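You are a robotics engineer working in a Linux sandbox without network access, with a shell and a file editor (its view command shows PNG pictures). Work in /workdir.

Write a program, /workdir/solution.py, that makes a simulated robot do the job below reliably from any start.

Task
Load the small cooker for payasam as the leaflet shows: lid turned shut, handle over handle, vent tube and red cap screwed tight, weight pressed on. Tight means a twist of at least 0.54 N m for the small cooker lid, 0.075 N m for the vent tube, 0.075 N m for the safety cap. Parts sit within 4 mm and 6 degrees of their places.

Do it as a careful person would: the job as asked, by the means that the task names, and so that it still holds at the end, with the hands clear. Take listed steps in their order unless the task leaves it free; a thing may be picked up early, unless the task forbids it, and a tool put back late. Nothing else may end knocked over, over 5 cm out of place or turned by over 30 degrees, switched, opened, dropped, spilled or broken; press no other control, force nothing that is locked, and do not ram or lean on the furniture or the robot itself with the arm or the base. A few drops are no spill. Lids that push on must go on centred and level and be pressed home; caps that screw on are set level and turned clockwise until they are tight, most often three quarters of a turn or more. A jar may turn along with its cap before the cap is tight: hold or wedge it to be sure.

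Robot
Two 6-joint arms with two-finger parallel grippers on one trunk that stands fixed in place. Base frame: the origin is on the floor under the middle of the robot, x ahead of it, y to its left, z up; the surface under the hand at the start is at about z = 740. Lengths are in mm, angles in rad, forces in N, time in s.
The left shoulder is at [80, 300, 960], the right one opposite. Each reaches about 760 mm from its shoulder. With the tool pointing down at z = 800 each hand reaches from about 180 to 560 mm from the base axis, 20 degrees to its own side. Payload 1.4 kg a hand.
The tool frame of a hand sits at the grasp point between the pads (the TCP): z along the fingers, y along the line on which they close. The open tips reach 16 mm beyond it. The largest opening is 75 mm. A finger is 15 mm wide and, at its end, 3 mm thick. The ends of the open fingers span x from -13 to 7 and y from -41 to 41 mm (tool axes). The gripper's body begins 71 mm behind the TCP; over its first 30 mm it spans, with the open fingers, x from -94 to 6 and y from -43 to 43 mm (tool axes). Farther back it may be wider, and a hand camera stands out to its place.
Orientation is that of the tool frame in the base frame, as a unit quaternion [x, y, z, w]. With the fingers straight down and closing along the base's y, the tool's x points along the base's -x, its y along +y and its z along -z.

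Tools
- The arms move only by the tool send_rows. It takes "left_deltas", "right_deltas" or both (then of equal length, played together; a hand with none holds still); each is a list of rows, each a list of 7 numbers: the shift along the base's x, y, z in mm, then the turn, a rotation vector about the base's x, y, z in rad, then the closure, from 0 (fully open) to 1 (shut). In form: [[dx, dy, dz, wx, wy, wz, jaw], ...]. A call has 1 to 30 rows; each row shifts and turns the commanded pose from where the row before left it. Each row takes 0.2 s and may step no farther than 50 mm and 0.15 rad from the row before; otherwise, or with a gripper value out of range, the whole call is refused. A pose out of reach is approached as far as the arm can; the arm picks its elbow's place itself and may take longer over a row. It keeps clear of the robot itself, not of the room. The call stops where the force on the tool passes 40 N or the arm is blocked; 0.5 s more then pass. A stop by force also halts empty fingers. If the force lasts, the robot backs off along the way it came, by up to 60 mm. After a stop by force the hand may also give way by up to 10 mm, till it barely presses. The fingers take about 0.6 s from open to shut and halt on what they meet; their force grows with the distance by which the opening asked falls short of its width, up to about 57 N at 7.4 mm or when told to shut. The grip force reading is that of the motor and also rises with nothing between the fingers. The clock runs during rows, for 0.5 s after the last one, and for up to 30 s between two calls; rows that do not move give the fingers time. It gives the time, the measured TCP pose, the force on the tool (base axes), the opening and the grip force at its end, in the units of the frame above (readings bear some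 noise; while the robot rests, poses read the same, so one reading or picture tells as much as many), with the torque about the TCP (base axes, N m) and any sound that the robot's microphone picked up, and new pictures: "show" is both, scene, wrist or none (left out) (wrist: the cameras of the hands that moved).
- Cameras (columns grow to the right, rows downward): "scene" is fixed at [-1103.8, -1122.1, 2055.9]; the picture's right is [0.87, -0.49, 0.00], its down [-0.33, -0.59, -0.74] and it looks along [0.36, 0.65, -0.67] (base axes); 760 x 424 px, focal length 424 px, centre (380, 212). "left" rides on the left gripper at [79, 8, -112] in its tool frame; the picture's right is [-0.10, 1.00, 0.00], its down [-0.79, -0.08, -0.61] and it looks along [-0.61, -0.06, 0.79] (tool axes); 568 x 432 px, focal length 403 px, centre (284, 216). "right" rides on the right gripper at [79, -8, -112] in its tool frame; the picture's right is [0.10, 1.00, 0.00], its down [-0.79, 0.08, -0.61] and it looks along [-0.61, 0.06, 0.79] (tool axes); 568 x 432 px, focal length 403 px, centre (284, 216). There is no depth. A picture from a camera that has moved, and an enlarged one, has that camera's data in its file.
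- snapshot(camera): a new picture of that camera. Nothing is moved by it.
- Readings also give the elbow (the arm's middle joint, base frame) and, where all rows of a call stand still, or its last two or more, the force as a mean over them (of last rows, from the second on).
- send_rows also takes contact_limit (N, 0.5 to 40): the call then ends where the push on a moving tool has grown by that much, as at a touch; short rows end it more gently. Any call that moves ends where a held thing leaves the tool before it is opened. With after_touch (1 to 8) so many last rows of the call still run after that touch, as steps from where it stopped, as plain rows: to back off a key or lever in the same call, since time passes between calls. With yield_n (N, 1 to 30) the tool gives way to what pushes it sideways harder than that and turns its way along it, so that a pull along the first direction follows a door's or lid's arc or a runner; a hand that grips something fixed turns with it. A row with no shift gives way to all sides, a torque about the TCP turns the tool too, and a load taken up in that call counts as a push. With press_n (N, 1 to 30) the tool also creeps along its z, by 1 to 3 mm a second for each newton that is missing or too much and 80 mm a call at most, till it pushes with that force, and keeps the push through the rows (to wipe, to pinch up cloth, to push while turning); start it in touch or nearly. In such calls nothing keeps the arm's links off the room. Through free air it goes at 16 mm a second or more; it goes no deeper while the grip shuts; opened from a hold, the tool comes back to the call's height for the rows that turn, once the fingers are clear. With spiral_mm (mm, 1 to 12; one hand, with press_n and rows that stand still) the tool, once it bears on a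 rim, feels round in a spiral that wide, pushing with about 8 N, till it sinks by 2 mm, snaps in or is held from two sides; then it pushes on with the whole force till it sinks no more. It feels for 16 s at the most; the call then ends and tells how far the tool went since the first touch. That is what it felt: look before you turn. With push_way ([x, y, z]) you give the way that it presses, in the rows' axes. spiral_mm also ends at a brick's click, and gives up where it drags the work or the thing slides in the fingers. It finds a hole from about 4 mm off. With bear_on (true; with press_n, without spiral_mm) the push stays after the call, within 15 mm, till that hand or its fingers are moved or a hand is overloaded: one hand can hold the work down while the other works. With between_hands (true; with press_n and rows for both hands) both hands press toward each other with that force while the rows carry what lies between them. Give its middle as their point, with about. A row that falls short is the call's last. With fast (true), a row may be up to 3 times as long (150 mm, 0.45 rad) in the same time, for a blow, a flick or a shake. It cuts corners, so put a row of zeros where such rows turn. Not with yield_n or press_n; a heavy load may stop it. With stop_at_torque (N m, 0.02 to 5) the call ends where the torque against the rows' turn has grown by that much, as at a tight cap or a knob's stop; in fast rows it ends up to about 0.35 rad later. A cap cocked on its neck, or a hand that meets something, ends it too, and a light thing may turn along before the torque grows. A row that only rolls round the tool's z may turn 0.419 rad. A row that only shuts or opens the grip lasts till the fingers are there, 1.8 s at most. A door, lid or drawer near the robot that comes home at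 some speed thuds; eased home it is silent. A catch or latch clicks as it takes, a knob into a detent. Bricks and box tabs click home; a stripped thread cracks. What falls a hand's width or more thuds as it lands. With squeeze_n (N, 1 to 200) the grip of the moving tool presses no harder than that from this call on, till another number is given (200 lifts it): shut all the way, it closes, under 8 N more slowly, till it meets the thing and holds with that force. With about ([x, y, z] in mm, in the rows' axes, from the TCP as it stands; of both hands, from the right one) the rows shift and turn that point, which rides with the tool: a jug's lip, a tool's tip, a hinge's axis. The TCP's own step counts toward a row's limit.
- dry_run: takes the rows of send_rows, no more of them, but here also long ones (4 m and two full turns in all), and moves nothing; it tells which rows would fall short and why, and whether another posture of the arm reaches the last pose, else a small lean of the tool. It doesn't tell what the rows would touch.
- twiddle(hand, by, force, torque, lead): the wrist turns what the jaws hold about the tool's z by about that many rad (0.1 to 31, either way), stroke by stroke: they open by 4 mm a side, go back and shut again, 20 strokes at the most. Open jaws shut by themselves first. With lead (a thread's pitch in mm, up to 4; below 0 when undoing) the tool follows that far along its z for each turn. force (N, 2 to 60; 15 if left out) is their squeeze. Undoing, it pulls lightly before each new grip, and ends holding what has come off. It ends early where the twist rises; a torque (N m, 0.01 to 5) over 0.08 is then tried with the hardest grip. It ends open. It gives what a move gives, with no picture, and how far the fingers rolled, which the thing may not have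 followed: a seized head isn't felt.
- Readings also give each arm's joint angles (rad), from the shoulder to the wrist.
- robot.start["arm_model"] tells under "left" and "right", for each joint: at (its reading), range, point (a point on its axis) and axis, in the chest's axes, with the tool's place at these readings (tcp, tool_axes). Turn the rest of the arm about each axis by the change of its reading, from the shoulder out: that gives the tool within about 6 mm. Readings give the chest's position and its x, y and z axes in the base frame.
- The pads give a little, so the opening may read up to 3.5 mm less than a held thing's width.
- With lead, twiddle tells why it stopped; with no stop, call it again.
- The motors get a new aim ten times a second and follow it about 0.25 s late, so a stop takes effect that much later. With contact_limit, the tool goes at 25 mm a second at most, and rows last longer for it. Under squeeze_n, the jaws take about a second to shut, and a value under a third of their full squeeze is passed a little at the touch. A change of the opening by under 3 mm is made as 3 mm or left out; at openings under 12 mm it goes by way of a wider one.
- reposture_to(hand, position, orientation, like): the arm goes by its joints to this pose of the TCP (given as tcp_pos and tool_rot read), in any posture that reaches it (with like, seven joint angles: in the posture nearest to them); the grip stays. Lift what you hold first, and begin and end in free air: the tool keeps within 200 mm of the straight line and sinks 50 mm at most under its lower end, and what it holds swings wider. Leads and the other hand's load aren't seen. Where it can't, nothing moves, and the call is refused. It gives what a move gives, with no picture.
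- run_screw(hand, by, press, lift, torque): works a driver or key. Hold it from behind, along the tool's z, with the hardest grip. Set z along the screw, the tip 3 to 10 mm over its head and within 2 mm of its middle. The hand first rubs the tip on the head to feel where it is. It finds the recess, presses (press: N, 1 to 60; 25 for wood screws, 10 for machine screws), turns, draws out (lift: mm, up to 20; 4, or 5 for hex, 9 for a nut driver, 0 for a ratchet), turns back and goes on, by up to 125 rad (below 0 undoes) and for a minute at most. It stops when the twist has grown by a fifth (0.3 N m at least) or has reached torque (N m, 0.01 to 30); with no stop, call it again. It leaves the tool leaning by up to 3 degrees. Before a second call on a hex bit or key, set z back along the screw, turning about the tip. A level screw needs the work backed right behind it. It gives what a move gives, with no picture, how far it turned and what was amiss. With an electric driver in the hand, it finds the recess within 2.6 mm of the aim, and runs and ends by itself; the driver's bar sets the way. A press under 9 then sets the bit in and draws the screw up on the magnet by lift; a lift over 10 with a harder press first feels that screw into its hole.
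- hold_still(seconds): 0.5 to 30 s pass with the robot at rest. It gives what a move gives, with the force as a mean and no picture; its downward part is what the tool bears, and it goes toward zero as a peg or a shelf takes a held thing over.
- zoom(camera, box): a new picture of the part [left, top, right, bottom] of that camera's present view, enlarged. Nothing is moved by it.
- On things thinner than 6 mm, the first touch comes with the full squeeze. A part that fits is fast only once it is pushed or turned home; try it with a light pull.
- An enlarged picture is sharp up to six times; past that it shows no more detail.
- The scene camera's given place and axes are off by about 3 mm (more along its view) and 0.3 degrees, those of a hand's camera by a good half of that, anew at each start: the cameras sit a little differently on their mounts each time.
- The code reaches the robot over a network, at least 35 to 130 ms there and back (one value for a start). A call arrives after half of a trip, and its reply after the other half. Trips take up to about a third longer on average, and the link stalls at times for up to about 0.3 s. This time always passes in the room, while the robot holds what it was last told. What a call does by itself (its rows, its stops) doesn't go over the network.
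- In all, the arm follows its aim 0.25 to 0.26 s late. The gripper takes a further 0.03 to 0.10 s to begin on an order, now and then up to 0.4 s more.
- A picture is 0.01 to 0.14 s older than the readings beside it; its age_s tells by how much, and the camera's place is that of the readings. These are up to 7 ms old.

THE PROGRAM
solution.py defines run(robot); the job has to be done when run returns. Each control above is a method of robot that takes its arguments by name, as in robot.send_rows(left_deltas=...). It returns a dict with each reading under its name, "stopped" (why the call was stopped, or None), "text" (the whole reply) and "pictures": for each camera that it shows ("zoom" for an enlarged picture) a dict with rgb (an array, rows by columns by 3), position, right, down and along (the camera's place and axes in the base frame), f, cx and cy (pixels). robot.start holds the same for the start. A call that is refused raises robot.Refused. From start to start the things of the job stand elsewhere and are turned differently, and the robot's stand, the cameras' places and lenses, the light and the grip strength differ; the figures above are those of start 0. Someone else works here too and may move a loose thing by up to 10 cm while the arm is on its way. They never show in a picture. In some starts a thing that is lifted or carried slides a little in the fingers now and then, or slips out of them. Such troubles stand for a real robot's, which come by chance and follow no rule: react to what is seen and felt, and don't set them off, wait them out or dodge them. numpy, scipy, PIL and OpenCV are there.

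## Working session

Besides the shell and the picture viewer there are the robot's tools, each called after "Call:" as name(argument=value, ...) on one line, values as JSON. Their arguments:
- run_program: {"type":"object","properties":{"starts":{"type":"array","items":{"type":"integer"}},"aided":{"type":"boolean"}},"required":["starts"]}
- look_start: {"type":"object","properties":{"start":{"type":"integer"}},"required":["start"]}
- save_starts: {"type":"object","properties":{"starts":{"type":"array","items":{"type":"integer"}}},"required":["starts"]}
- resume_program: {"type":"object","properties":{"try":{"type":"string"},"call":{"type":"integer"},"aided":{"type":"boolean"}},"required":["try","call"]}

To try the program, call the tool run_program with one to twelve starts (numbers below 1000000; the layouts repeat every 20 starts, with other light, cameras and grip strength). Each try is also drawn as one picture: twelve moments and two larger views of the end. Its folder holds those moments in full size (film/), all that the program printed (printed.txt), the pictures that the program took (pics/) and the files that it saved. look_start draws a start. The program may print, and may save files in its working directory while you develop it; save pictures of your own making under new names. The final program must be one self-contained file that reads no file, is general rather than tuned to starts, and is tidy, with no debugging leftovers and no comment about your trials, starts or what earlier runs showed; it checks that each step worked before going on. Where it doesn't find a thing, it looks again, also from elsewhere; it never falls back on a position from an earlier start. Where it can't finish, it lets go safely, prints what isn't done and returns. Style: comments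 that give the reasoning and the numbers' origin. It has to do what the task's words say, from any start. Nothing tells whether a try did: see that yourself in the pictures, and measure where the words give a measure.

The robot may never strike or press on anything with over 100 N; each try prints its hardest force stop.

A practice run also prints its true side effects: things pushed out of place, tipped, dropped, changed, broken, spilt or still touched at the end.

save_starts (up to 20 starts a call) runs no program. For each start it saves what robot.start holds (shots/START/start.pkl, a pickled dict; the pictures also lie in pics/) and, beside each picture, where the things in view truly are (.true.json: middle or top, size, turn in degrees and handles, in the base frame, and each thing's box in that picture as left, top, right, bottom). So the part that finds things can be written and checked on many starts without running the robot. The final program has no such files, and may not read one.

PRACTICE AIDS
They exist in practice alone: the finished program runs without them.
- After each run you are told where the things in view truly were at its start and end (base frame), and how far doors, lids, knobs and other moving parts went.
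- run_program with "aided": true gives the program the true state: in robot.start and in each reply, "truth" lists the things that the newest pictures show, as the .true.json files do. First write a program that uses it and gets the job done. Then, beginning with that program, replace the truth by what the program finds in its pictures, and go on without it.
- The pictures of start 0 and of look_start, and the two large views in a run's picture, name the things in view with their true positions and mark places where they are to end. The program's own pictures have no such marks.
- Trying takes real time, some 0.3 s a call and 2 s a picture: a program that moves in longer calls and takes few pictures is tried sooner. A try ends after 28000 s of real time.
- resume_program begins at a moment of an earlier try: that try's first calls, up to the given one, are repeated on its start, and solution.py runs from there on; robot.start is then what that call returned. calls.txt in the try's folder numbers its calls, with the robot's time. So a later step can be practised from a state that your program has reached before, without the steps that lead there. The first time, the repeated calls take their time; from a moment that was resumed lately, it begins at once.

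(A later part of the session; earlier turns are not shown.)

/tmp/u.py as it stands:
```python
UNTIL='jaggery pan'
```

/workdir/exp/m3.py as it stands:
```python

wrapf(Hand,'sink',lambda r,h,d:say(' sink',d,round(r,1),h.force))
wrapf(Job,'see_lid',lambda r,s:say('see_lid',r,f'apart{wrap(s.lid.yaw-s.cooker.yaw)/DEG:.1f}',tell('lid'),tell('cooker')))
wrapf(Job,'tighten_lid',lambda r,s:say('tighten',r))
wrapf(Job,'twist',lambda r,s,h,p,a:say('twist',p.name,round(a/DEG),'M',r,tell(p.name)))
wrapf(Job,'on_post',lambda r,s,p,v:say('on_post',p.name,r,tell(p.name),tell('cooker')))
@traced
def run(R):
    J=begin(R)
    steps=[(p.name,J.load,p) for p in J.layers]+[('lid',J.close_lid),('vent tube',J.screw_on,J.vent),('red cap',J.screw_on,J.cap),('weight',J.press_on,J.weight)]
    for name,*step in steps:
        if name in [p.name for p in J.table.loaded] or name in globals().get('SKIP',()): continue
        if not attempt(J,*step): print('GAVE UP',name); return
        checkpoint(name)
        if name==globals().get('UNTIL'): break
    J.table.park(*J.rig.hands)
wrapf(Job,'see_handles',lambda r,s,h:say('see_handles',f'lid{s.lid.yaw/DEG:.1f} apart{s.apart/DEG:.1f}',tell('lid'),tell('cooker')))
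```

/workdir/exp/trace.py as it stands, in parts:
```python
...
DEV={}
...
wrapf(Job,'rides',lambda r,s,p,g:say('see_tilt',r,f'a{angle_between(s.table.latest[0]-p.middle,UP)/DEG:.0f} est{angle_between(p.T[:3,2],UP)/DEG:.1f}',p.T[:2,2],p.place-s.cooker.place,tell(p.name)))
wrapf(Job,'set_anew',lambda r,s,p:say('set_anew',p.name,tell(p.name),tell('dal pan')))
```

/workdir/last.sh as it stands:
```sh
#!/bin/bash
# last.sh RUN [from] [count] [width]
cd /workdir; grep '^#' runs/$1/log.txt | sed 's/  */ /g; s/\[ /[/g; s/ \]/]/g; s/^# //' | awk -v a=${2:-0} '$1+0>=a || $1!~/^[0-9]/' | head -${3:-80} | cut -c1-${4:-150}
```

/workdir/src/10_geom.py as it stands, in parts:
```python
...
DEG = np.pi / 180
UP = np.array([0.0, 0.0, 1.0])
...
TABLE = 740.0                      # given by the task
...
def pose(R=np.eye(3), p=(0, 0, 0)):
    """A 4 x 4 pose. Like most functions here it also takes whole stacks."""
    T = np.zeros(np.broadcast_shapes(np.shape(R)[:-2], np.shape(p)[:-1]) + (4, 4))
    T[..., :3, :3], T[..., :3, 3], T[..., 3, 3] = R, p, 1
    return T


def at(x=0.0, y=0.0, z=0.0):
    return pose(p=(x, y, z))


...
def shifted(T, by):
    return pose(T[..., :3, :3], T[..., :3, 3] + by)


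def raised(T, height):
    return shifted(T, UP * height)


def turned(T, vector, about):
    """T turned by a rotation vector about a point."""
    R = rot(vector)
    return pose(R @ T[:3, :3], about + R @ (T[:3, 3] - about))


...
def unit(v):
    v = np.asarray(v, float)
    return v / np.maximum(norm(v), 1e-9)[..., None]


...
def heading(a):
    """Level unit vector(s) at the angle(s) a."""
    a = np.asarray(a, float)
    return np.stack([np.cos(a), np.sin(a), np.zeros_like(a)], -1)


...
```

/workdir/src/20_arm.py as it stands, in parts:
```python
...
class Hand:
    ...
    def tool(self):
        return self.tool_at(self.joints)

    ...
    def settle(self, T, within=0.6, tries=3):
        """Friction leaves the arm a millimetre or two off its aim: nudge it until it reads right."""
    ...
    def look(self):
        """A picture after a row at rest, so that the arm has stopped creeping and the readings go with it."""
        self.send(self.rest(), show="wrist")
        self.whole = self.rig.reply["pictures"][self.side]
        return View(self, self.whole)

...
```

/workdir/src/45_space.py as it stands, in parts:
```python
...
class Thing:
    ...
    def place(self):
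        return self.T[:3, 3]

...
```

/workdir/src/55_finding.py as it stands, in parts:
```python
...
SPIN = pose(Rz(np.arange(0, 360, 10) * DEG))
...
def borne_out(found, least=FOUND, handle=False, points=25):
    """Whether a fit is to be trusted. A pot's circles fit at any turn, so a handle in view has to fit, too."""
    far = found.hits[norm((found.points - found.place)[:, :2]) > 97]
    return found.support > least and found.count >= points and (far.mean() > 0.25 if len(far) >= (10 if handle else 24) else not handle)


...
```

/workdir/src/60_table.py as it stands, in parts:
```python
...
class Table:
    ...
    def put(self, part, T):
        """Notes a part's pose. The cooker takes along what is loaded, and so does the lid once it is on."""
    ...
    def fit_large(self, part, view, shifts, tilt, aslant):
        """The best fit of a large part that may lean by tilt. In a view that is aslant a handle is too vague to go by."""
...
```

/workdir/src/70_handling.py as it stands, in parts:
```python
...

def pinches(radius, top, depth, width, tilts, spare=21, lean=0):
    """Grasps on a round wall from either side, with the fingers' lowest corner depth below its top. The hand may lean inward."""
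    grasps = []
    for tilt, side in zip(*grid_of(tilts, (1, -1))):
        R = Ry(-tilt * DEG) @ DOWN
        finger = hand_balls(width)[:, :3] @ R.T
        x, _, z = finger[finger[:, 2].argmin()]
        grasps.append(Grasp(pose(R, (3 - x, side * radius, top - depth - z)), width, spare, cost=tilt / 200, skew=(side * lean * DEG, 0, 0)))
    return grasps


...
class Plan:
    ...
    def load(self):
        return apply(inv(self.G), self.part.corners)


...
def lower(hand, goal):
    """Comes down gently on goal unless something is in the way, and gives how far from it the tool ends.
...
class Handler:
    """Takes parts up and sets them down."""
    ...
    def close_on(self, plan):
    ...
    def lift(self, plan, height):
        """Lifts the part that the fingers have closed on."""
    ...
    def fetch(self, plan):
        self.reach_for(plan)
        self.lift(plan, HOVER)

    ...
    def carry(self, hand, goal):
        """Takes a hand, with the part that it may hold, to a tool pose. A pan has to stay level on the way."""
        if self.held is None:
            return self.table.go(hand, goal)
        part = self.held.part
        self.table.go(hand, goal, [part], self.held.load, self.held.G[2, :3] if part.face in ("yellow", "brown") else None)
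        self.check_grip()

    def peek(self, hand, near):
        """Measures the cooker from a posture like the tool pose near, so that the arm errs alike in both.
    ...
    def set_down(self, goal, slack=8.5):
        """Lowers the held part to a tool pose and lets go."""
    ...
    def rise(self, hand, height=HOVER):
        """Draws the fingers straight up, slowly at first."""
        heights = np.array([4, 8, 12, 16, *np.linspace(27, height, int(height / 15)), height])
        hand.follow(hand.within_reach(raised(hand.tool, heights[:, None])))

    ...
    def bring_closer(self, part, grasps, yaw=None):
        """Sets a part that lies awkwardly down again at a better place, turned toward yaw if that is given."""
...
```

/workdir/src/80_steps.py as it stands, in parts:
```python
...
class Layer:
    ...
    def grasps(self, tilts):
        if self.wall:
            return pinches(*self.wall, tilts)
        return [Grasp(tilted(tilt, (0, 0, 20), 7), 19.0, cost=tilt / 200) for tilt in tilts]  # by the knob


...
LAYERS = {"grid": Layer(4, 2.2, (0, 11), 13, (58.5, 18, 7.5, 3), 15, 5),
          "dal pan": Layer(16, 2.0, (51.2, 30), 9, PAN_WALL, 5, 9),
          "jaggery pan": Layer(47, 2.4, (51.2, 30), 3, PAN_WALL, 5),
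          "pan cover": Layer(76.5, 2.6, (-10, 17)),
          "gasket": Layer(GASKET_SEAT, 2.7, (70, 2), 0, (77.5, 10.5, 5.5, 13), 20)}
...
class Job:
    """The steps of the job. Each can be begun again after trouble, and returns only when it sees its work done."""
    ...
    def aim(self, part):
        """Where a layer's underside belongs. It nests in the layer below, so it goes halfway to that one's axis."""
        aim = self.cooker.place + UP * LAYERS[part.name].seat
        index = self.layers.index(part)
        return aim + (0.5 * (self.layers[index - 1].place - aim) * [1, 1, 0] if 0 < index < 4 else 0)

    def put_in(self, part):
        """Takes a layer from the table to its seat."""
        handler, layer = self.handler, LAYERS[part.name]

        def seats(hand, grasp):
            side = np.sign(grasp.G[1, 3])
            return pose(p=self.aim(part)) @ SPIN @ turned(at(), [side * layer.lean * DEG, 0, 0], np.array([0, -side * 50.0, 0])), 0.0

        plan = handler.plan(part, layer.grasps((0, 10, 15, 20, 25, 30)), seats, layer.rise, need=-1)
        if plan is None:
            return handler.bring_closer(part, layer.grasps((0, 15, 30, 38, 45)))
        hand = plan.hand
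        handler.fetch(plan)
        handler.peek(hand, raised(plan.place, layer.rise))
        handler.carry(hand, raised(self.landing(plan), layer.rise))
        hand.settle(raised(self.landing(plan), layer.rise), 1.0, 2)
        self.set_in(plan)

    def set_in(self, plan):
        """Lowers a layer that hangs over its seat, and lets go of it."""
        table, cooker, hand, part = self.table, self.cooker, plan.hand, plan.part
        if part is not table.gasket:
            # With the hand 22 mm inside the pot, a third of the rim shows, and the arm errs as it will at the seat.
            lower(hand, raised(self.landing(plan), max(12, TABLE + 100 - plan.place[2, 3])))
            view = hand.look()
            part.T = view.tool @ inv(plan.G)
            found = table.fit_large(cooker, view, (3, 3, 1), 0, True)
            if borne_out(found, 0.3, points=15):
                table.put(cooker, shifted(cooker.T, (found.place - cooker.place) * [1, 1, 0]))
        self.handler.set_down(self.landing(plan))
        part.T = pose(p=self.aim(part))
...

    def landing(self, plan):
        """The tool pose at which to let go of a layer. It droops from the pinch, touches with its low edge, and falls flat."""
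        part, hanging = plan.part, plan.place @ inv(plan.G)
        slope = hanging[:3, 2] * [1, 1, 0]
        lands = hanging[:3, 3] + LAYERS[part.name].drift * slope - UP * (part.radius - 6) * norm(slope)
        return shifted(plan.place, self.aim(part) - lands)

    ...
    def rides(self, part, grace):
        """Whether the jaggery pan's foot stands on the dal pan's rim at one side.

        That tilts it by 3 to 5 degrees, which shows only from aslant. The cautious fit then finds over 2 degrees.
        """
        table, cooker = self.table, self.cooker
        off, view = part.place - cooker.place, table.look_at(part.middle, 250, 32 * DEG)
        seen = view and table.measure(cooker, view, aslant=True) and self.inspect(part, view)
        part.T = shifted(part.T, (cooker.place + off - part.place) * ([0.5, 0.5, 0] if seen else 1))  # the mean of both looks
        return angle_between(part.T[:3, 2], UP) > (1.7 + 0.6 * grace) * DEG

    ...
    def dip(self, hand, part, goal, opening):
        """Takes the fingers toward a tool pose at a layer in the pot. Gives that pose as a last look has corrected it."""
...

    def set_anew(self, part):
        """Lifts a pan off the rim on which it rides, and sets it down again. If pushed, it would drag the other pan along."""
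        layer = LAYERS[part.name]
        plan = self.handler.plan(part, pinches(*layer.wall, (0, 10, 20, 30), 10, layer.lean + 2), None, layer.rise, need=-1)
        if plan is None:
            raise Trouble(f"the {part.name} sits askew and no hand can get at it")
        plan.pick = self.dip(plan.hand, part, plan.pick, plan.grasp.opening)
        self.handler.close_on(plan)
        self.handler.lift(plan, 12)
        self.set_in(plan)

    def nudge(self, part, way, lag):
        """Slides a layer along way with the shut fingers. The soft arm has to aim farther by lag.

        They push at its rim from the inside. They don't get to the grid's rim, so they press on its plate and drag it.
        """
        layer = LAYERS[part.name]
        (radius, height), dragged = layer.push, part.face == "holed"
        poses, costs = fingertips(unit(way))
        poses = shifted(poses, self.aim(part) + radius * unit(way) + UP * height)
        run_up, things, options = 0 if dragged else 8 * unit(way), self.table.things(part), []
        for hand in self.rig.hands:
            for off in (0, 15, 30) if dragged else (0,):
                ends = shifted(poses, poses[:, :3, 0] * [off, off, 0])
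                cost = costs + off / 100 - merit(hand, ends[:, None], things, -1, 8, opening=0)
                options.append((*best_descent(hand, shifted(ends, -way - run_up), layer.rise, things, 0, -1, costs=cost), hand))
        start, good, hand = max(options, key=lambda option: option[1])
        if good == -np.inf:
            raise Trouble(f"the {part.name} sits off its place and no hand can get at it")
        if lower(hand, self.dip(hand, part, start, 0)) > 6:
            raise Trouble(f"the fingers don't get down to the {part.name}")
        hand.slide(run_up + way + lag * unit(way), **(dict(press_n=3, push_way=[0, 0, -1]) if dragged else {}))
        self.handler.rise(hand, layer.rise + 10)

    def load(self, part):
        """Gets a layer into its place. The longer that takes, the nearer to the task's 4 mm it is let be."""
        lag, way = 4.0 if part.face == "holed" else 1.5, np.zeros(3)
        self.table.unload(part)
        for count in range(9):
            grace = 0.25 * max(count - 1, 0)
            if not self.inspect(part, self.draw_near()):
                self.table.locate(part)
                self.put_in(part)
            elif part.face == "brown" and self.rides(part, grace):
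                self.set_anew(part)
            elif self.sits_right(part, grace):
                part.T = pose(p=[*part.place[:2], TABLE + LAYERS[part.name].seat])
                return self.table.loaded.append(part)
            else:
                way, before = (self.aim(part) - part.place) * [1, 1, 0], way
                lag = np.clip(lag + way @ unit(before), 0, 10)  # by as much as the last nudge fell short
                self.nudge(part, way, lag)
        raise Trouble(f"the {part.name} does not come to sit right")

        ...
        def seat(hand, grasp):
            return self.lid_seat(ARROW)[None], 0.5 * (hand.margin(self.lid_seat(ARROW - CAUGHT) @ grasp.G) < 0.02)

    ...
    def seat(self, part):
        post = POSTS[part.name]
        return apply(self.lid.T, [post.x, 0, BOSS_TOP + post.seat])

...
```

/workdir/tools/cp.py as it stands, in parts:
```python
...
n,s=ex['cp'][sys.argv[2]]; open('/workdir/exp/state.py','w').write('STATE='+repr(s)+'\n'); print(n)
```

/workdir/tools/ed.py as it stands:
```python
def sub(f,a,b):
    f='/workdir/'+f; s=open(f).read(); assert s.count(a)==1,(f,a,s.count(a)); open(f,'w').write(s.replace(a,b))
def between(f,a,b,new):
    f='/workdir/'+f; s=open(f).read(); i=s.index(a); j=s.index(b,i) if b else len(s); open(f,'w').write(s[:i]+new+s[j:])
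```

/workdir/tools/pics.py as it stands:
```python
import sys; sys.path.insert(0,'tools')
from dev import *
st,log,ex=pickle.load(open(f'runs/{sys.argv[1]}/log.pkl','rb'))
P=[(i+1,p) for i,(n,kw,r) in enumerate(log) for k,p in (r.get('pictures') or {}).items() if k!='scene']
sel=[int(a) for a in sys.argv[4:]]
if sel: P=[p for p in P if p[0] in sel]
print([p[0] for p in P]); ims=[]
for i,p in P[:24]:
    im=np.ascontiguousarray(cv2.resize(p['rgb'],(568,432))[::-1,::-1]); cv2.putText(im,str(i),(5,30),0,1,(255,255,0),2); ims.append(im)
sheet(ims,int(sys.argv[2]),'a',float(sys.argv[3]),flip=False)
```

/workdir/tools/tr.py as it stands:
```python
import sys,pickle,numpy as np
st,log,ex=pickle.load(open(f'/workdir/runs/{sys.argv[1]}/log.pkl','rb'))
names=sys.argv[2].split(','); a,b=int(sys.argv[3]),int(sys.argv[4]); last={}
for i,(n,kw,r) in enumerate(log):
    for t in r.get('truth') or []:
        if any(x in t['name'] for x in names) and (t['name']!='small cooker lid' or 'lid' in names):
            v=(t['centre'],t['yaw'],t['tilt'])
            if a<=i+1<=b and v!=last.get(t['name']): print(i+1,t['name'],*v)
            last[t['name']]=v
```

```bash
cd /workdir && python3 - <<'EOF'
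import sys; sys.path.insert(0,'tools')
from ed import *
f='src/70_handling.py'
sub(f,'''def pinches(radius, top, depth, width, tilts, spare=21, lean=0):
    """Grasps on a round wall from either side, with the fingers' lowest corner depth below its top. The hand may lean inward."""''','''def pinches(radius, top, depth, width, tilts):
    """Grasps on a round wall from either side, with the fingers' lowest corner depth below its top."""''')
sub(f,'''width, spare, cost=tilt / 200, skew=(side * lean * DEG, 0, 0)))''','''width, cost=tilt / 200))''')
f='src/80_steps.py'
between(f,'''    def put_in(self, part):''','''    def landing(self''','''    def put_in(self, part):
        """Takes a layer from the table to its seat, and gives the plan that it went by. Or it only brings it within reach."""
        table, handler, cooker, layer = self.table, self.handler, self.cooker, LAYERS[part.name]

        def seats(hand, grasp):
            side = np.sign(grasp.G[1, 3])
            return pose(p=self.aim(part)) @ SPIN @ turned(at(), [side * layer.lean * DEG, 0, 0], np.array([0, -side * 50.0, 0])), 0.0

        plan = handler.plan(part, layer.grasps((0, 10, 15, 20, 25, 30)), seats, layer.rise, need=-1)
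        if plan is None:
            return handler.bring_closer(part, layer.grasps((0, 15, 30, 38, 45)))
        hand = plan.hand
        handler.fetch(plan)
        handler.peek(hand, raised(plan.place, layer.rise))
        handler.carry(hand, raised(self.landing(plan), layer.rise))
        hand.settle(raised(self.landing(plan), layer.rise), 1.0, 2)
        if part is not table.gasket:
            # With the hand 22 mm inside the pot, a third of the rim shows, and the arm errs as it will at the seat.
            lower(hand, raised(self.landing(plan), max(12, TABLE + 100 - plan.place[2, 3])))
            view = hand.look()
            part.T = view.tool @ inv(plan.G)
            found = table.fit_large(cooker, view, (3, 3, 1), 0, True)
            if borne_out(found, 0.3, points=15):
                table.put(cooker, shifted(cooker.T, (found.place - cooker.place) * [1, 1, 0]))
        handler.set_down(self.landing(plan))
        part.T = pose(p=self.aim(part))
        handler.rise(hand, layer.rise + 10)
        return plan

''')
sub(f,'(1.7 + 0.6 * grace) * DEG','(1.7 + 1.5 * grace) * DEG')
between(f,'''    def set_anew(self, part):''','''    def nudge(self''','''    def set_anew(self, plan):
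        """Lifts a pan off the rim on which it rides, and sets it down toward its low side: by 3 mm at 3 degrees, 6 at 12.

        If pushed, it would drag the pan below along. So it would if pinched elsewhere than where it was let go,
        since the flat pads swing it round.
        """
        handler, hand, part = self.handler, plan.hand, plan.part
        slope, landing = part.T[:3, 2] * [1, 1, 0], self.landing(plan)
        plan.pick = self.dip(hand, part, shifted(landing, part.place - self.aim(part)), 13)
        handler.close_on(plan)
        goal = shifted(hand.tool, 2 * unit(slope) + 20 * slope + UP * (landing[2, 3] - hand.tool[2, 3]))
        handler.lift(plan, 12)
        handler.set_down(goal)
        handler.rise(hand, LAYERS[part.name].rise + 10)

''')
sub(f,'''        lag, way = 4.0 if part.face == "holed" else 1.5, np.zeros(3)''','''        plan, lag, way = None, 4.0 if part.face == "holed" else 1.5, np.zeros(3)''')
sub(f,'''                self.put_in(part)
            elif part.face == "brown" and self.rides(part, grace):
                self.set_anew(part)''','''                plan = self.put_in(part)
            elif plan and part.face == "brown" and self.rides(part, grace):
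                self.set_anew(plan)''')
EOF
sed -i "s/say('set_anew',p.name,tell(p.name),/say('set_anew',tell(p.part.name),/" exp/trace.py
cat > exp/force.py <<'EOF'
_sd=Handler.set_down
def _sd2(s,goal,*a,**k):
    if s.held.part.name=='jaggery pan' and not DEV.get('forced'):
        DEV['forced']=1; a_=np.random.default_rng(int(abs(goal[0,3])*1000)).uniform(0,6.28); goal=shifted(goal,4.0*heading(a_))
    _sd(s,goal,*a,**k)
Handler.set_down=_sd2
_Jl=Job.load
def _Jl2(s,p):
    if len(DEV['R'].log)>230 and 'STATE' in globals(): raise RuntimeError('too long')
    _Jl(s,p)
Job.load=_Jl2
EOF
for s in 144 142 156; do python3 tools/cp.py 055_start$s "dal pan"; done; python3 tools/cp.py 055_start144 "dal pan"; ./mk.sh exp/state.py exp/land.py exp/force.py /tmp/u.py exp/m3.py
```

```text
218
205
164
218
```

Call:
resume_program(try="055_start144", call=218, aided=true)

```text
start 144: the program ran to its end; ended at 615 s after 66 calls; force stops 0; side effects: none; picture: runs/057_start144/film.png
truly, at the start (base frame, mm): small cooker middle [483.0, -162.0, 801.0], turned 180.0 degrees; cooker grid middle [550.0, 33.0, 753.0], turned 92.0 degrees; dal pan middle [410.0, -365.0, 762.0], turned 90.0 degrees; jaggery pan middle [560.0, -365.0, 762.0], turned 90.0 degrees; pan cover middle [390.0, 29.0, 757.0], turned 92.0 degrees; rubber gasket middle [485.0, -605.0, 749.0], turned 90.0 degrees; small cooker lid middle [464.0, 228.0, 769.0], turned -88.0 degrees; vent tube middle [718.0, -436.0, 750.0], turned 152.0 degrees; safety cap middle [353.0, -445.0, 751.0], turned -99.0 degrees; whistle weight middle [421.0, -466.0, 756.0], turned -176.0 degrees; green tray middle [466.0, 171.0, 746.0], turned -88.0 degrees; green tray middle [485.0, -505.0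, 746.0], turned -90.0 degrees
truly, at the end (base frame, mm): small cooker middle [345.0, -111.0, 801.0], turned 141.0 degrees; jaggery pan middle [380.0, -140.0, 805.0], turned 52.0 degrees; rubber gasket middle [485.0, -605.0, 749.0], turned 90.0 degrees; small cooker lid middle [464.0, 228.0, 769.0], turned -88.0 degrees; vent tube middle [678.0, -402.0, 750.0], turned 60.0 degrees; safety cap middle [353.0, -445.0, 751.0], turned -99.0 degrees; whistle weight middle [421.0, -466.0, 757.0], turned 143.0 degrees; green tray middle [485.0, -505.0, 746.0], turned -90.0 degrees; green tray middle [466.0, 171.0, 746.0], turned -88.0 degrees
```

```bash
cd /workdir && r=$(ls runs | tail -1); ./last.sh $r 0 120 150 | grep -E "TROUBLE|LAND|nudged|see_tilt|set_anew|grip|CHECK|CRASH|dip"; python3 tools/tr.py $r "small cooker,cooker grid,dal pan,jaggery pan" 30 100 | cut -c1-200 | head -30
```

```text
19 grip 3.0 [-2.6 0.9 -0.7]
39 LAND jaggery pan tilt2/1 w3.0 f2.2 est[-2.1 -4.1 48.7] true[-3.4 -4. 51.] final[-2. -2.9 49.] t4 seen[-0.8 -3.3 49.]
42 see_tilt True a32 est4.5 [-0.06 0.05] [4.05 -1.66 49.79] TRUE[2.82 -2.13 49.] y54 t4
46 fit dip jaggery pan r s0.68 n106 d[1.4 0.87 -1.55] tilt4.5 err[4.93 1.35 -0.76]
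50 grip 2.2 [-2.2 0.3 -0.2]
58 set_anew TRUE[1.82 -2.13 47.] y52 t0 TRUE[0.82 -1.13 16.] y157 t0
62 LAND jaggery pan tilt5/2 w2.2 f3.1 est[-2.5 -1.3 45.4] true[-3.9 0.3 48.1] final[-2.7 -0.5 47.] t0 seen[-1.9 -0.6 48.3]
65 see_tilt False a32 est0.6 [-0.01 -0.] [1.77 -1.12 47.6] TRUE[1.82 -2.13 47.] y52 t0
65 CHECKPOINT jaggery pan
31 jaggery pan [380.0, -141.0, 811.0] 54.0 2
32 dal pan [379.0, -138.0, 774.0] 157.0 0
32 jaggery pan [382.0, -141.0, 809.0] 54.0 1
34 jaggery pan [381.0, -140.0, 807.0] 54.0 4
50 cooker grid [377.0, -138.0, 753.0] 13.0 0
50 dal pan [379.0, -139.0, 774.0] 157.0 0
50 jaggery pan [382.0, -142.0, 808.0] 52.0 4
51 jaggery pan [381.0, -144.0, 816.0] 52.0 6
53 jaggery pan [379.0, -141.0, 815.0] 52.0 5
54 jaggery pan [379.0, -140.0, 810.0] 52.0 5
55 jaggery pan [379.0, -140.0, 807.0] 52.0 2
56 jaggery pan [379.0, -140.0, 806.0] 52.0 2
57 jaggery pan [380.0, -140.0, 805.0] 52.0 0
```

```bash
cd /workdir && for r in 052_start126 052_start137 052_start139 052_start123; do echo == $r; grep TROUBLE runs/$r/log.txt | cut -c1-140; done; ./last.sh 052_start126 670 14 170; python3 tools/tr.py 052_start126 "green tray,whistle weight" 660 700 | tail -12
```

```text
== 052_start126
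# 392 TROUBLE the lid is not where it was
== 052_start137
# 258 TROUBLE the right hand was stopped on its way (stopped in row 8 (right hand): the held thing left the tool; the commanded pose is now 
# 687 TROUBLE the fingers met something beside the weight
# 709 TROUBLE the fingers met something beside the weight
== 052_start139
# 394 TROUBLE the cooker is not where it was
# 419 TROUBLE the cooker is not where it was
# 495 TROUBLE the cooker is not where it was
== 052_start123
# 186 TROUBLE the pan cover slipped out of the fingers
# 274 TROUBLE the lid is not where it was
# 369 TROUBLE the vent tube slipped out of the fingers
# 370 TROUBLE the vent tube slipped out of the fingers
# 680 TROUBLE the weight slipped out of the fingers
# 681 TROUBLE the weight slipped out of the fingers
673 fit measure weight r s0.74 n149 d[2.56 0.61 -0.75] tilt90.0 err[5.48 2.11 -0.24]
673 fit measure weight r s0.24 n42 d[2.18 7.59 4.21] tilt88.5 err[4.59 9.17 5.16]
676 fit measure weight r s0.69 n138 d[0.26 0.51 -0.63] tilt90.0 err[5.72 2.63 -0.04]
676 fit measure weight r s0.34 n59 d[1.11 -0.04 1.12] tilt93.5 err[6.12 2.12 0.63]
679 lower 1.5 [-0.6 0.5 1.8]
680 grip 28.2 [2.5 -2.1 -4.8]
688 lower 4.9 [2.3 3.1 6.3]
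694 small weight s0.64 n81 tilt3 err [3.4 0.21 3.2]
694 plan weight right 2.74 pick[414. -385. 763.] z[0. 0. -1.] place[341. -161. 930.] z[0. 0. -1.] w25.0
698 fit measure weight r s0.65 n129 d[0.36 -0.77 2.72] tilt0.0 err[3.68 -0.46 3.22]
702 fit measure weight r s0.62 n123 d[0.45 0.26 0.22] tilt0.0 err[4.13 -0.2 0.72]
705 lower 0.8 [0.8 -0.6 0.2]
706 grip 24.3 [-0.9 -0.4 1.6]
712 fit fit_large lid r s0.64 n81 d[0.56 -0.46 -1.92] tilt0.0 err[5.82 -0.32 -1.92]
695 green tray [420.0, -500.0, 746.0] -89.0 0
695 green tray [439.0, 144.0, 746.0] -89.0 0
696 green tray [420.0, -500.0, 746.0] -89.0 0
696 green tray [439.0, 144.0, 746.0] -89.0 0
697 green tray [420.0, -500.0, 746.0] -89.0 0
697 green tray [439.0, 144.0, 746.0] -89.0 0
698 green tray [420.0, -500.0, 746.0] -89.0 0
698 green tray [439.0, 144.0, 746.0] -89.0 0
699 green tray [420.0, -500.0, 746.0] -89.0 0
699 green tray [439.0, 144.0, 746.0] -89.0 0
700 green tray [420.0, -500.0, 746.0] -89.0 0
700 green tray [439.0, 144.0, 746.0] -89.0 0
```

```bash
cd /workdir && ./last.sh 052_start126 660 6 190; python3 tools/tr.py 052_start126 "green tray,whistle weight" 676 690 | grep -v " 144.0" | head -24; python3 tools/pics.py 052_start126 3 0.7 672 675 676 691 694; echo; ./last.sh 052_start137 672 26 190
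```

```text
660 fit fit_large lid r s0.47 n93 d[-10.45 -4.87 -0.49] tilt0.0 err[4.78 0.56 -0.49]
660 fit fit_large lid r s0.61 n120 d[0.19 0.29 0.03] tilt0.0 err[4.98 0.85 -0.46]
661 fit on_post red cap r s0.72 n93 d[-1. -0.61 -1.96] tilt0.9 err[3.16 -0.67 -0.46]
661 fit on_post shape r s0.14 n22 d[-0.63 -1.19 0.19] tilt0.0 
661 on_post red cap 0.25 TRUE[28.12 -43.6 161.] y-3 t0 TRUE[335.88 -160.4 740.] y124 t0
661 CHECKPOINT red cap
676 green tray [435.0, -505.0, 746.0] -90.0 0
677 green tray [435.0, -505.0, 746.0] -90.0 0
678 green tray [435.0, -505.0, 746.0] -90.0 0
679 green tray [435.0, -505.0, 746.0] -90.0 0
680 whistle weight [272.0, -458.0, 753.0] 160.0 91
680 green tray [434.0, -505.0, 746.0] -90.0 0
681 whistle weight [269.0, -456.0, 796.0] 149.0 92
681 green tray [429.0, -502.0, 768.0] -89.0 8
682 whistle weight [331.0, -397.0, 902.0] 50.0 35
682 green tray [420.0, -500.0, 746.0] -89.0 0
683 whistle weight [412.0, -384.0, 803.0] 74.0 11
683 green tray [420.0, -500.0, 746.0] -89.0 0
684 whistle weight [410.0, -386.0, 780.0] 73.0 9
684 green tray [420.0, -500.0, 746.0] -89.0 0
685 whistle weight [410.0, -386.0, 768.0] 73.0 9
685 green tray [420.0, -500.0, 746.0] -89.0 0
686 whistle weight [410.0, -386.0, 763.0] 73.0 9
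686 green tray [420.0, -500.0, 746.0] -89.0 0
687 whistle weight [409.0, -387.0, 763.0] 73.0 8
687 green tray [420.0, -500.0, 746.0] -89.0 0
688 green tray [420.0, -500.0, 746.0] -89.0 0
689 whistle weight [411.0, -385.0, 761.0] 71.0 0
689 green tray [420.0, -500.0, 746.0] -89.0 0
690 green tray [420.0, -500.0, 746.0] -89.0 0
[672, 675, 676, 694]

675 small weight s0.80 n143 tilt90 err [0.82 1.87 0.19]
675 plan weight right 2.43 pick[311. -454. 766.] z[-0.53 -0.47 -0.71] place[421. -300. 766.] z[0.71 0. -0.71] w25.0
679 fit measure weight r s0.77 n153 d[2.11 1.01 0.28] tilt89.8 err[2.89 2.97 -0.14]
679 fit measure weight r s0.27 n50 d[0.78 2.1 1.44] tilt90.8 err[2.2 3.31 0.72]
683 fit measure weight r s0.74 n149 d[0.27 0.31 -0.2] tilt89.8 err[3.17 3.27 -0.7]
683 fit measure weight r s0.26 n47 d[-0.96 1.3 1.11] tilt90.6 err[2.34 3.81 0.35]
687 lower 7.6 [1.3 -0.3 13.5]
687 TROUBLE the fingers met something beside the weight
691 fit fit_large lid r s0.73 n117 d[1.09 -1.72 -0.33] tilt0.0 err[5.75 -1.43 -0.33]
692 fit on_post weight r s0.14 n26 d[-3.65 2.72 -0.68] tilt3.4 err[44.89 380.16 172.79]
692 fit on_post vent tube r s0.68 n180 d[-0.15 0.08 1.68] tilt0.0 err[6.02 -1.46 1.68]
692 on_post weight None TRUE[-41.6 -377.88 17.] y133 t90 TRUE[347.6 -81.12 740.] y110 t0
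697 small weight s0.56 n110 tilt90 err [1.3 3.02 -0.78]
697 plan weight right 1.93 pick[311. -453. 766.] z[-0.52 -0.48 -0.71] place[421. -300. 766.] z[0.71 0. -0.71] w25.0
701 fit measure weight r s0.75 n150 d[1.79 0.21 0.59] tilt89.7 err[3.08 3.24 0.17]
701 fit measure weight r s0.30 n56 d[0.86 1.01 2.86] tilt91.3 err[2.64 3.48 1.95]
705 fit measure weight r s0.75 n151 d[-0.29 -0.53 -0.04] tilt89.7 err[2.81 2.69 -0.54]
705 fit measure weight r s0.23 n44 d[-1.79 0.43 1.31] tilt91.9 err[1.94 2.89 0.13]
709 lower 8.4 [-0.7 3. 14.5]
709 TROUBLE the fingers met something beside the weight
748 large lid s0.63 err[0.68 1.55 -0.33]
752 small weight s0.86 n174 tilt90 err [1.42 2.12 0.01]
755 fit fit_large lid r s0.76 n125 d[5.07 -2.32 -0.01] tilt0.0 err[5.75 -0.77 -0.01]
756 fit on_post weight r s0.12 n22 d[-3.61 2.69 -0.6] tilt2.1 err[44.31 380.4 172.88]
756 fit on_post vent tube r s0.71 n189 d[-0.27 -0.08 1.21] tilt0.0 err[5.89 -0.96 1.21]
756 on_post weight None TRUE[-41.6 -377.88 17.] y133 t90 TRUE[347.6 -81.12 740.] y110 t0
```

View /workdir/pics/a.png

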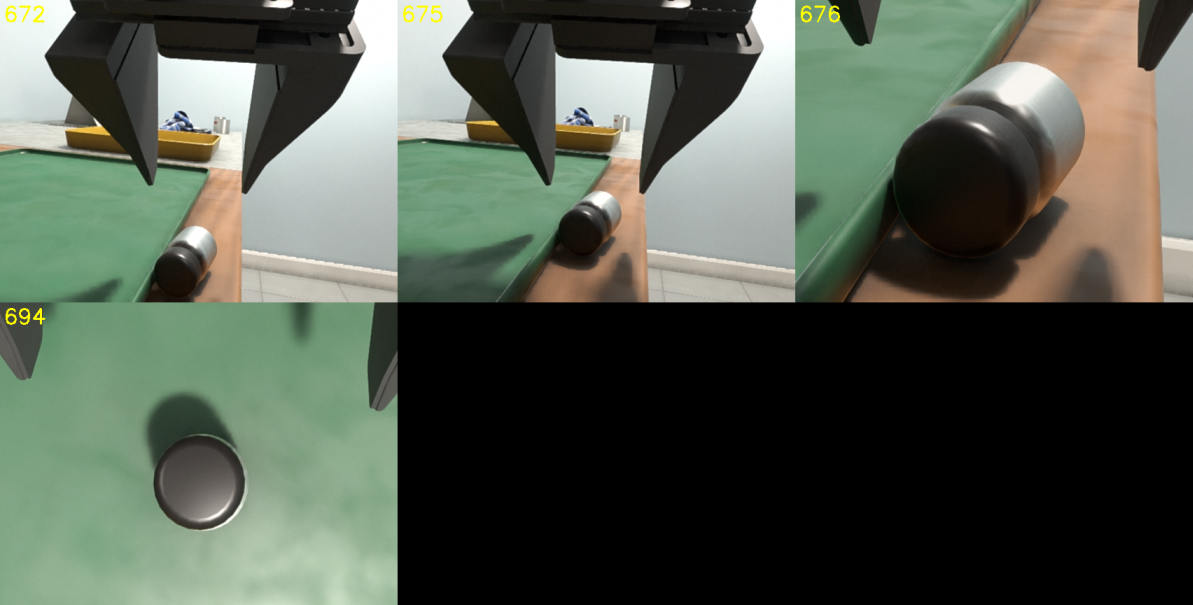

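```bash
cd /workdir && ./last.sh 052_start137 757 14 190; cat > /tmp/e.py <<'EOF'
import sys; sys.path.insert(0,'/workdir/tools')
from offl import *
np.set_printoptions(precision=1,suppress=True)
st,log,ex=pickle.load(open(f'/workdir/runs/{sys.argv[1]}/log.pkl','rb'))
for i in range(int(sys.argv[2]),int(sys.argv[3])):
    n,kw,r=log[i-1]
    if n!='send_rows': continue
    s='right' if 'right_deltas' in kw else 'left'; d=np.array(kw[s+'_deltas'])
    print(i,s[0],d[:,:3].sum(0),{k:v for k,v in kw.items() if 'deltas' not in k},np.array(r[s+'_tcp_pos']),np.array(r[s+'_contact_force']),r[s+'_gripper_width'],np.round(r[s+'_joint angles'],2).tolist(),(r['stopped'] or '')[:40])
EOF
python3 /tmp/e.py 052_start137 680 690; python3 /tmp/e.py 052_start137 705 710;  python3 tools/pics.py 052_start137 3 0.7 678 682 704
```

```text
761 small weight s0.73 n152 tilt90 err [1.59 2.27 -0.73]
761 plan weight right 1.84 pick[310. -452. 765.] z[-0.39 -0.59 -0.71] place[427. -305. 769.] z[0.31 0.53 -0.79] w25.0
766 fit measure weight r s0.68 n136 d[0.42 0.1 -0.68] tilt90.2 err[1.89 2.35 -1.24]
766 fit measure weight r s0.38 n67 d[-0.65 2.07 -0.58] tilt89.9 err[1.61 3.4 -1.05]
770 fit measure weight r s0.68 n135 d[0.25 -0.14 -0.41] tilt90.1 err[2.13 2.21 -0.87]
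770 fit measure weight r s0.32 n54 d[1.11 -1.51 0.99] tilt93.0 err[2.38 1.45 -0.36]
773 lower 1.0 [-0.5 0.7 0.3]
774 grip 24.1 [-1.1 -0.5 0.3]
781 lower 0.7 [-0.8 0. 0.7]
787 small weight s0.76 n96 tilt1 err [4.07 1.7 0.19]
787 plan weight right 2.51 pick[425. -297. 763.] z[0.17 0. -0.98] place[354. -84. 930.] z[0.01 0.17 -0.98] w25.0
791 fit measure weight r s0.75 n152 d[1.35 0.19 0.77] tilt0.0 err[5.41 1.88 1.27]
796 fit measure weight r s0.65 n132 d[0.09 -0. -0.35] tilt0.0 err[5.5 1.88 0.15]
799 lower 1.0 [-0.1 -1.4 0.3]
680 r [  2.   -0.4 -20.1] {} [ 305.6 -456.7  789.5] [-0.3  0.2 -0.2] 38.9 [-0.18, 0.92, 0.0, 1.69, 1.11, 2.12, -0.73] 
681 r [-1.  -0.2 -1.1] {} [ 304.7 -457.2  788.4] [-1.3 -0.5  0.4] 38.9 [-0.18, 0.92, 0.0, 1.69, 1.11, 2.12, -0.74] 
682 r [0. 0. 0.] {'show': 'wrist'} [ 304.7 -457.   788. ] [ 0.4  0.2 -0.3] 38.9 [-0.18, 0.92, 0.0, 1.69, 1.11, 2.12, -0.74] 
684 r [ -0.1   0.2 -13.7] {'contact_limit': 10} [ 304.1 -457.4  774.9] [-0.1 -0.9  0.7] 38.9 [-0.18, 0.96, 0.0, 1.68, 1.09, 2.12, -0.74] 
685 r [ 0.4  0.5 -6.6] {'contact_limit': 10} [ 304.6 -457.8  771.3] [-0.8  0.5  6.3] 38.6 [-0.18, 0.97, 0.0, 1.68, 1.08, 2.12, -0.74] 
686 r [-0.1  0.9 -7. ] {'contact_limit': 10} [ 304.  -458.4  773.4] [1.7 0.  1.9] 38.9 [-0.18, 0.98, 0.0, 1.67, 1.09, 2.13, -0.72] stopped in row 5 (right hand): the force
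687 r [ 0.5  1.5 -9.1] {'contact_limit': 18} [ 303.9 -458.2  771.9] [ 1.3 -0.3 13.5] 38.4 [-0.18, 0.98, 0.0, 1.67, 1.09, 2.13, -0.73] 
688 r [ 0.6  0.4 31.9] {} [ 305.  -456.9  793.2] [ 1.5  0.5 -0.5] 38.9 [-0.18, 0.91, 0.0, 1.7, 1.12, 2.12, -0.73] 
689 r [0. 0. 0.] {} [ 304.8 -456.7  793.5] [ 0.3 -0.3 -0.1] 74.8 [-0.18, 0.91, 0.0, 1.69, 1.12, 2.12, -0.73] 
706 r [ -1.2  -0.4 -13.7] {'contact_limit': 10} [ 303.5 -457.6  774.7] [-0.6 -0.3  0.9] 38.9 [-0.18, 0.96, 0.0, 1.68, 1.08, 2.12, -0.73] 
707 r [ 0.7  0.2 -6.1] {'contact_limit': 10} [ 303.5 -458.4  772.4] [2.4 0.6 7. ] 38.9 [-0.18, 0.97, 0.0, 1.68, 1.08, 2.13, -0.73] 
708 r [ 0.6  0.9 -7.8] {'contact_limit': 10} [ 303.4 -458.9  774.7] [ 0.2  0.6 -0.4] 38.9 [-0.18, 0.98, 0.0, 1.67, 1.1, 2.14, -0.73] stopped in row 5 (right hand): the force
709 r [  0.7   1.4 -10.1] {'contact_limit': 18} [ 302.8 -459.1  772.8] [-0.7  3.  14.5] 38.6 [-0.18, 0.98, 0.0, 1.67, 1.09, 2.14, -0.73] 
[678, 682, 704]
```

View /workdir/pics/a.png

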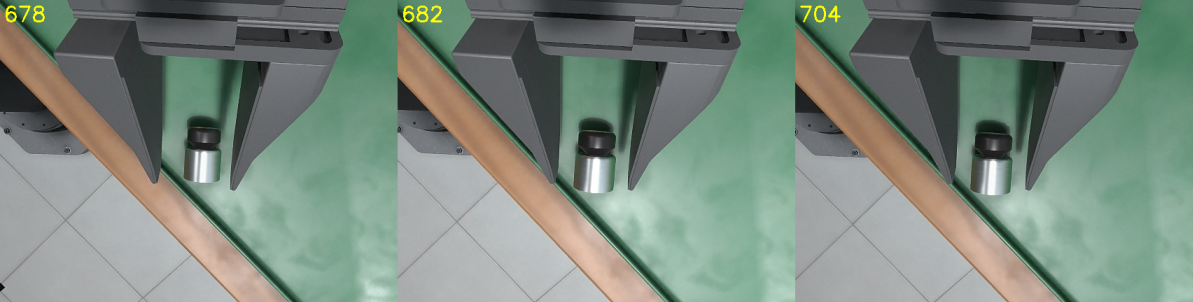

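```bash
cd /workdir && for c in 394 419 495; do ./last.sh 052_start139 $((c-10)) 40 170 | awk -v c=$c '$1<=c' | tail -6; echo; done; python3 tools/pics.py 052_start139 3 0.7 394 419 495
```

```text
391 fit inspect gasket r s0.91 n253 d[2.54 0.59 2.16] tilt1.5 err[3.16 -1.7 -1.34]
391 inspect gasket True [2.55 0.6 118.15] TRUE[2.82 -0.13 119.5] y108 t2
391 plan lid left 2.04 pick[431. 400. 803.] z[0.41 -0.03 -0.91] place[351. -52. 911.] z[-0.06 -0.4 -0.91] w7.8
394 fit fit_large body l s0.41 n29 d[-6.23 0.94 -3.] tilt0.0 
394 fit fit_large body l s0.24 n102 d[-3.55 4.47 6.33] tilt0.0 
394 TROUBLE the cooker is not where it was

415 fit inspect gasket r s0.86 n186 d[-0.04 -0.31 -1.6] tilt2.1 err[5.11 -3.76 -1.1]
415 inspect gasket True [-0.35 0.1 114.35] TRUE[-0.18 -0.13 115.5] y108 t0
415 plan lid left 2.04 pick[431. 400. 803.] z[0.41 -0.02 -0.91] place[353. -53. 911.] z[-0.06 -0.4 -0.91] w7.8
419 fit fit_large body l s0.64 n61 d[-11.71 -2.29 0.24] tilt0.0 
419 fit fit_large body l s0.38 n152 d[-4.55 5.34 2.49] tilt0.0 
419 TROUBLE the cooker is not where it was

492 fit inspect gasket r s0.83 n232 d[0.5 1.01 -2.34] tilt0.1 err[2.91 -2.9 -1.84]
492 inspect gasket True [0.44 1. 113.74] TRUE[-0.18 -1.13 115.5] y108 t0
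492 plan lid left 2.04 pick[431. 399. 803.] z[0.41 -0.03 -0.91] place[350. -55. 911.] z[-0.07 -0.4 -0.91] w7.8
495 fit fit_large body l s0.64 n58 d[-9.17 -2.41 0.56] tilt0.0 
495 fit fit_large body l s0.39 n163 d[-3.34 4.45 2.67] tilt0.0 
495 TROUBLE the cooker is not where it was

[394, 419, 495]
```

View /workdir/pics/a.png

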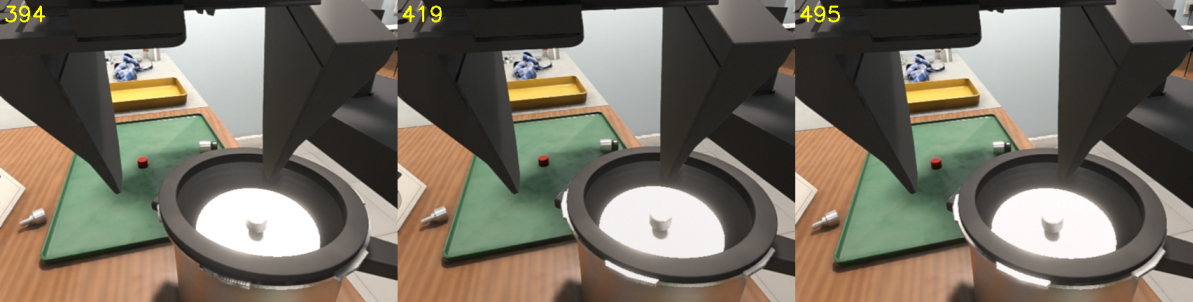

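```bash
cd /workdir && sed -n '/^class Search/,$p' src/30_vision.py; cat tools/replay.py; sed -n '/def put_lid_on/,/handler.fetch/p' src/80_steps.py
```

```text
class Search:
    """Seeks the pose near a guess at which a shape's edges lie on those in the views.

    shifts (mm) and turns (degrees, about the point about) tell how far off the guess may be along
    the base's axes. grain is the size of the finest detail in mm. A pose is given as six numbers x.
    """

    def __init__(self, shape, views, guess, shifts, turns=(0, 0, 0), about=None, hidden=None, grain=0.5):
        self.shape, self.views, self.guess, self.hidden, self.grain = shape, views, guess, hidden, grain
        self.about = guess[:3, 3] if about is None else about
        self.spread = np.maximum(np.concatenate([shifts, np.array(turns) * DEG]), 1e-6)
        self.random = np.random.default_rng(0)

    def placed(self, x):
        return shifted(turned(self.guess, x[3:], self.about), x[:3])

    def edges(self, x):
        seen = [(view, *seen_edges(self.shape, view, self.placed(x), self.hidden)) for view in self.views]
        return [entry for entry in seen if len(entry[1])]

    def ranked(self, x, scatter, count, smear):
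        """Random poses round x, best first, and the blur at which they were told apart."""
        trials = x + self.random.standard_normal((count, 6)) @ scatter.T
        turn = (Rotation.from_rotvec(trials[:, 3:]).as_matrix() @ rot(x[3:]).T).transpose(0, 2, 1)
        score, blur, edges = -0.002 * ((trials / self.spread) ** 2).sum(1), self.grain, self.edges(x)
        total = sum(len(points) for _, points, _ in edges)
        stride = total // 180 + 1
        for view, points, tangents in edges:
            moved = (points[::stride] - self.about - x[:3]) @ turn + self.about + trials[:, None, :3]
            blur = max(self.grain, smear * np.sqrt(((moved - points[::stride]) ** 2).sum(2).mean()))
            score += view.agreement(moved, tangents[::stride] @ turn, blur).sum(1) * stride / total * (blur / self.grain) ** 0.5
        return trials[np.argsort(-score)], blur

    def narrow(self, x, scatter, rounds):
        """A random search that draws closer round its best finds round by round."""
        for _ in range(rounds):
            best, blur = self.ranked(x, scatter, 400, 0.25)
            x = best[:8].mean(0)
            scatter = np.linalg.cholesky(np.cov(best[:25].T) * 1.2 + np.diag((0.02 * self.spread) ** 2))
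            if blur <= self.grain:
                break
        return x

    def polish(self, x):
        """Least squares on the nearest edges."""
        for window in (2.0, 1.5, 1.2, 1.2):
            normal_matrix, gradient = np.diag(self.spread ** -2.0), -x / self.spread ** 2
            tried, misses = np.zeros((0, 3)), np.zeros(0)
            for view, points, tangents in self.edges(x):
                pixel = max(1.0, 0.4 * self.grain * view.pixels_per_mm(points.mean(0)))
                edge, normal, found = view.nearest_edges(points, tangents, window * pixel)
                uv = view.project(points)
                miss = np.where(found, ((edge - uv) * normal).sum(1) / pixel, 9.0)
                moves = [*np.eye(3), *(np.cross(axis, points - self.about - x[:3]) for axis in np.eye(3))]
                J = np.stack([((view.project(points + 1e-3 * m) - uv) * normal).sum(1) for m in moves], 1) * 1e3 / pixel
                # Neighbouring points err together, so each counts as if it were good to a whole pixel.
                weight = found / (1 + (miss / 0.5) ** 2) ** 2
                normal_matrix += J.T @ (J * weight[:, None])
                gradient += J.T @ (miss * weight)
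                tried, misses = np.vstack([tried, points]), np.append(misses, miss)
            x = x + np.linalg.solve(normal_matrix, gradient)
        return Fit(self.placed(x), tried, np.abs(misses) < 0.6)

    def best(self):
        """A rim has edges side by side, and the first find may lie on the wrong one: so try round it, too."""
        first = self.narrow(np.zeros(6), np.diag(self.spread), 9)
        reach = np.minimum(self.spread, np.repeat([5 * self.grain, 2 * DEG], 3))
        trials, starts = self.ranked(first, np.diag(reach), 1500, 0.0)[0][:40], [first]
        for trial in trials:
            if len(starts) < 4 and min(norm((trial - start)[:2]) for start in starts) > 2 * self.grain:
                starts.append(self.narrow(trial, np.diag(0.3 * reach), 2))
        return max(map(self.polish, starts), key=lambda found: found.support)


def fit(*arguments, **options):
    return Search(*arguments, **options).best()
import sys; sys.path.insert(0,'/workdir/tools')
from offl import *
PARTS={p.name:p for p in make_parts()}
class Rec:
    "a logged run; views are rebuilt with the logged calibration. Call numbers count from 1."
    def __init__(s,run):
        s.start,s.log,s.extra=pickle.load(open(f'/workdir/runs/{run}/log.pkl','rb')); s.rig=Rig(FakeRobot(s.start))
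        for h,c in zip(s.rig.hands,s.extra['cal']): h.offsets,h.stand,h.mount=c[0],c[1] if np.ndim(c[1])==2 else pose(p=c[1]),c[2]
    def side(s,i):
        n,kw,r=s.log[i-1]; return kw.get('camera') or ('left' if 'left_deltas' in kw else 'right')
    def shots(s): return [i+1 for i,(n,kw,r) in enumerate(s.log) if n=='snapshot' or kw.get('show')]
    def view(s,i):
        n,kw,r=s.log[i-1]; h=getattr(s.rig,s.side(i)); j=i-1
        while 'left_tcp_pos' not in s.log[j][2]: j-=1
        s.rig.reply=s.log[j][2]
        h.whole=s.log[max(c for c in s.shots() if c<=i and s.side(c)==h.side)-1][2]['pictures'][h.side]
        v=View(h,r['pictures']['zoom' if n=='zoom' else h.side])
        for f in s.extra.get('fits',[]):
            if f[0]==i: h.stand=shifted(h.stand,f[4][:3,3]-v.eye); v.update(); break
        return v
    def fits(s,i): return [f for f in s.extra['fits'] if f[0]==i]
    def survey(s): return [s.view(i) for i in s.shots()[:16]]
    def truth(s,i):
        d={}
        for n,kw,r in s.log[:i]:
            for t in r.get('truth') or []:
                nm=t['name']
                if nm=='green tray': nm='trayL' if t['centre'][1]>-100 else 'trayR'
                d[nm]=t
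        return d
def job_at(run,cp,i):
    "a Job with the state of a checkpoint and the readings of call i"
    R=Rec(run); J=Job(FakeRobot(R.start)); t=J.table; s=pickle.loads(R.extra['cp'][cp][1]); j=i-1
    while 'left_tcp_pos' not in R.log[j][2]: j-=1
    J.rig.reply=R.log[j][2]
    for h,c in zip(J.rig.hands,s['cal']): h.offsets,h.stand,h.mount,h.drift,h.jaw=c; h.whole=R.start['pictures'][h.side]
    for p,T in zip(t.parts,s['T']): p.T=T
    t.loaded=[p for n in s['loaded'] for p in t.parts if p.name==n]; t.trays=s['trays']; t.top=s['top']
    t.furniture=[Thing("tray", TRAY_SOLIDS, pose(Rz(yaw), (x, y, TABLE))) for x, y, yaw in t.trays]
    if s['leaflet']: t.leaflet=Thing('leaflet',[Box(*np.array(s['leaflet'][:2]).T)],s['leaflet'][2])
    return R,J
    def put_lid_on(self):
        """Sets the lid on level with its arrow over the cooker's handle, and turns it as far as the stud lets.

        Its lugs catch only if it is turned before it is let go. In the hand it fills the
        camera's view, so the cooker is measured before the lid is fetched.
        """
        table, handler, lid = self.table, self.handler, self.lid
        if lid not in table.loaded:
            self.load(table.gasket)  # a lid that has failed may have pushed it

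        def seat(hand, grasp):
            return self.lid_seat(ARROW)[None], 0.5 * (hand.margin(self.lid_seat(ARROW - CAUGHT) @ grasp.G) < 0.02)

        plan = handler.plan(lid, stud_grasps(), seat, 40)
        if plan is None:
            return self.put_lid_aside()
        hand = plan.hand
        if lid not in table.loaded:
            table.park(self.rig.other(hand))
            handler.peek(hand, raised(plan.place, 40))
        handler.fetch(plan)
```

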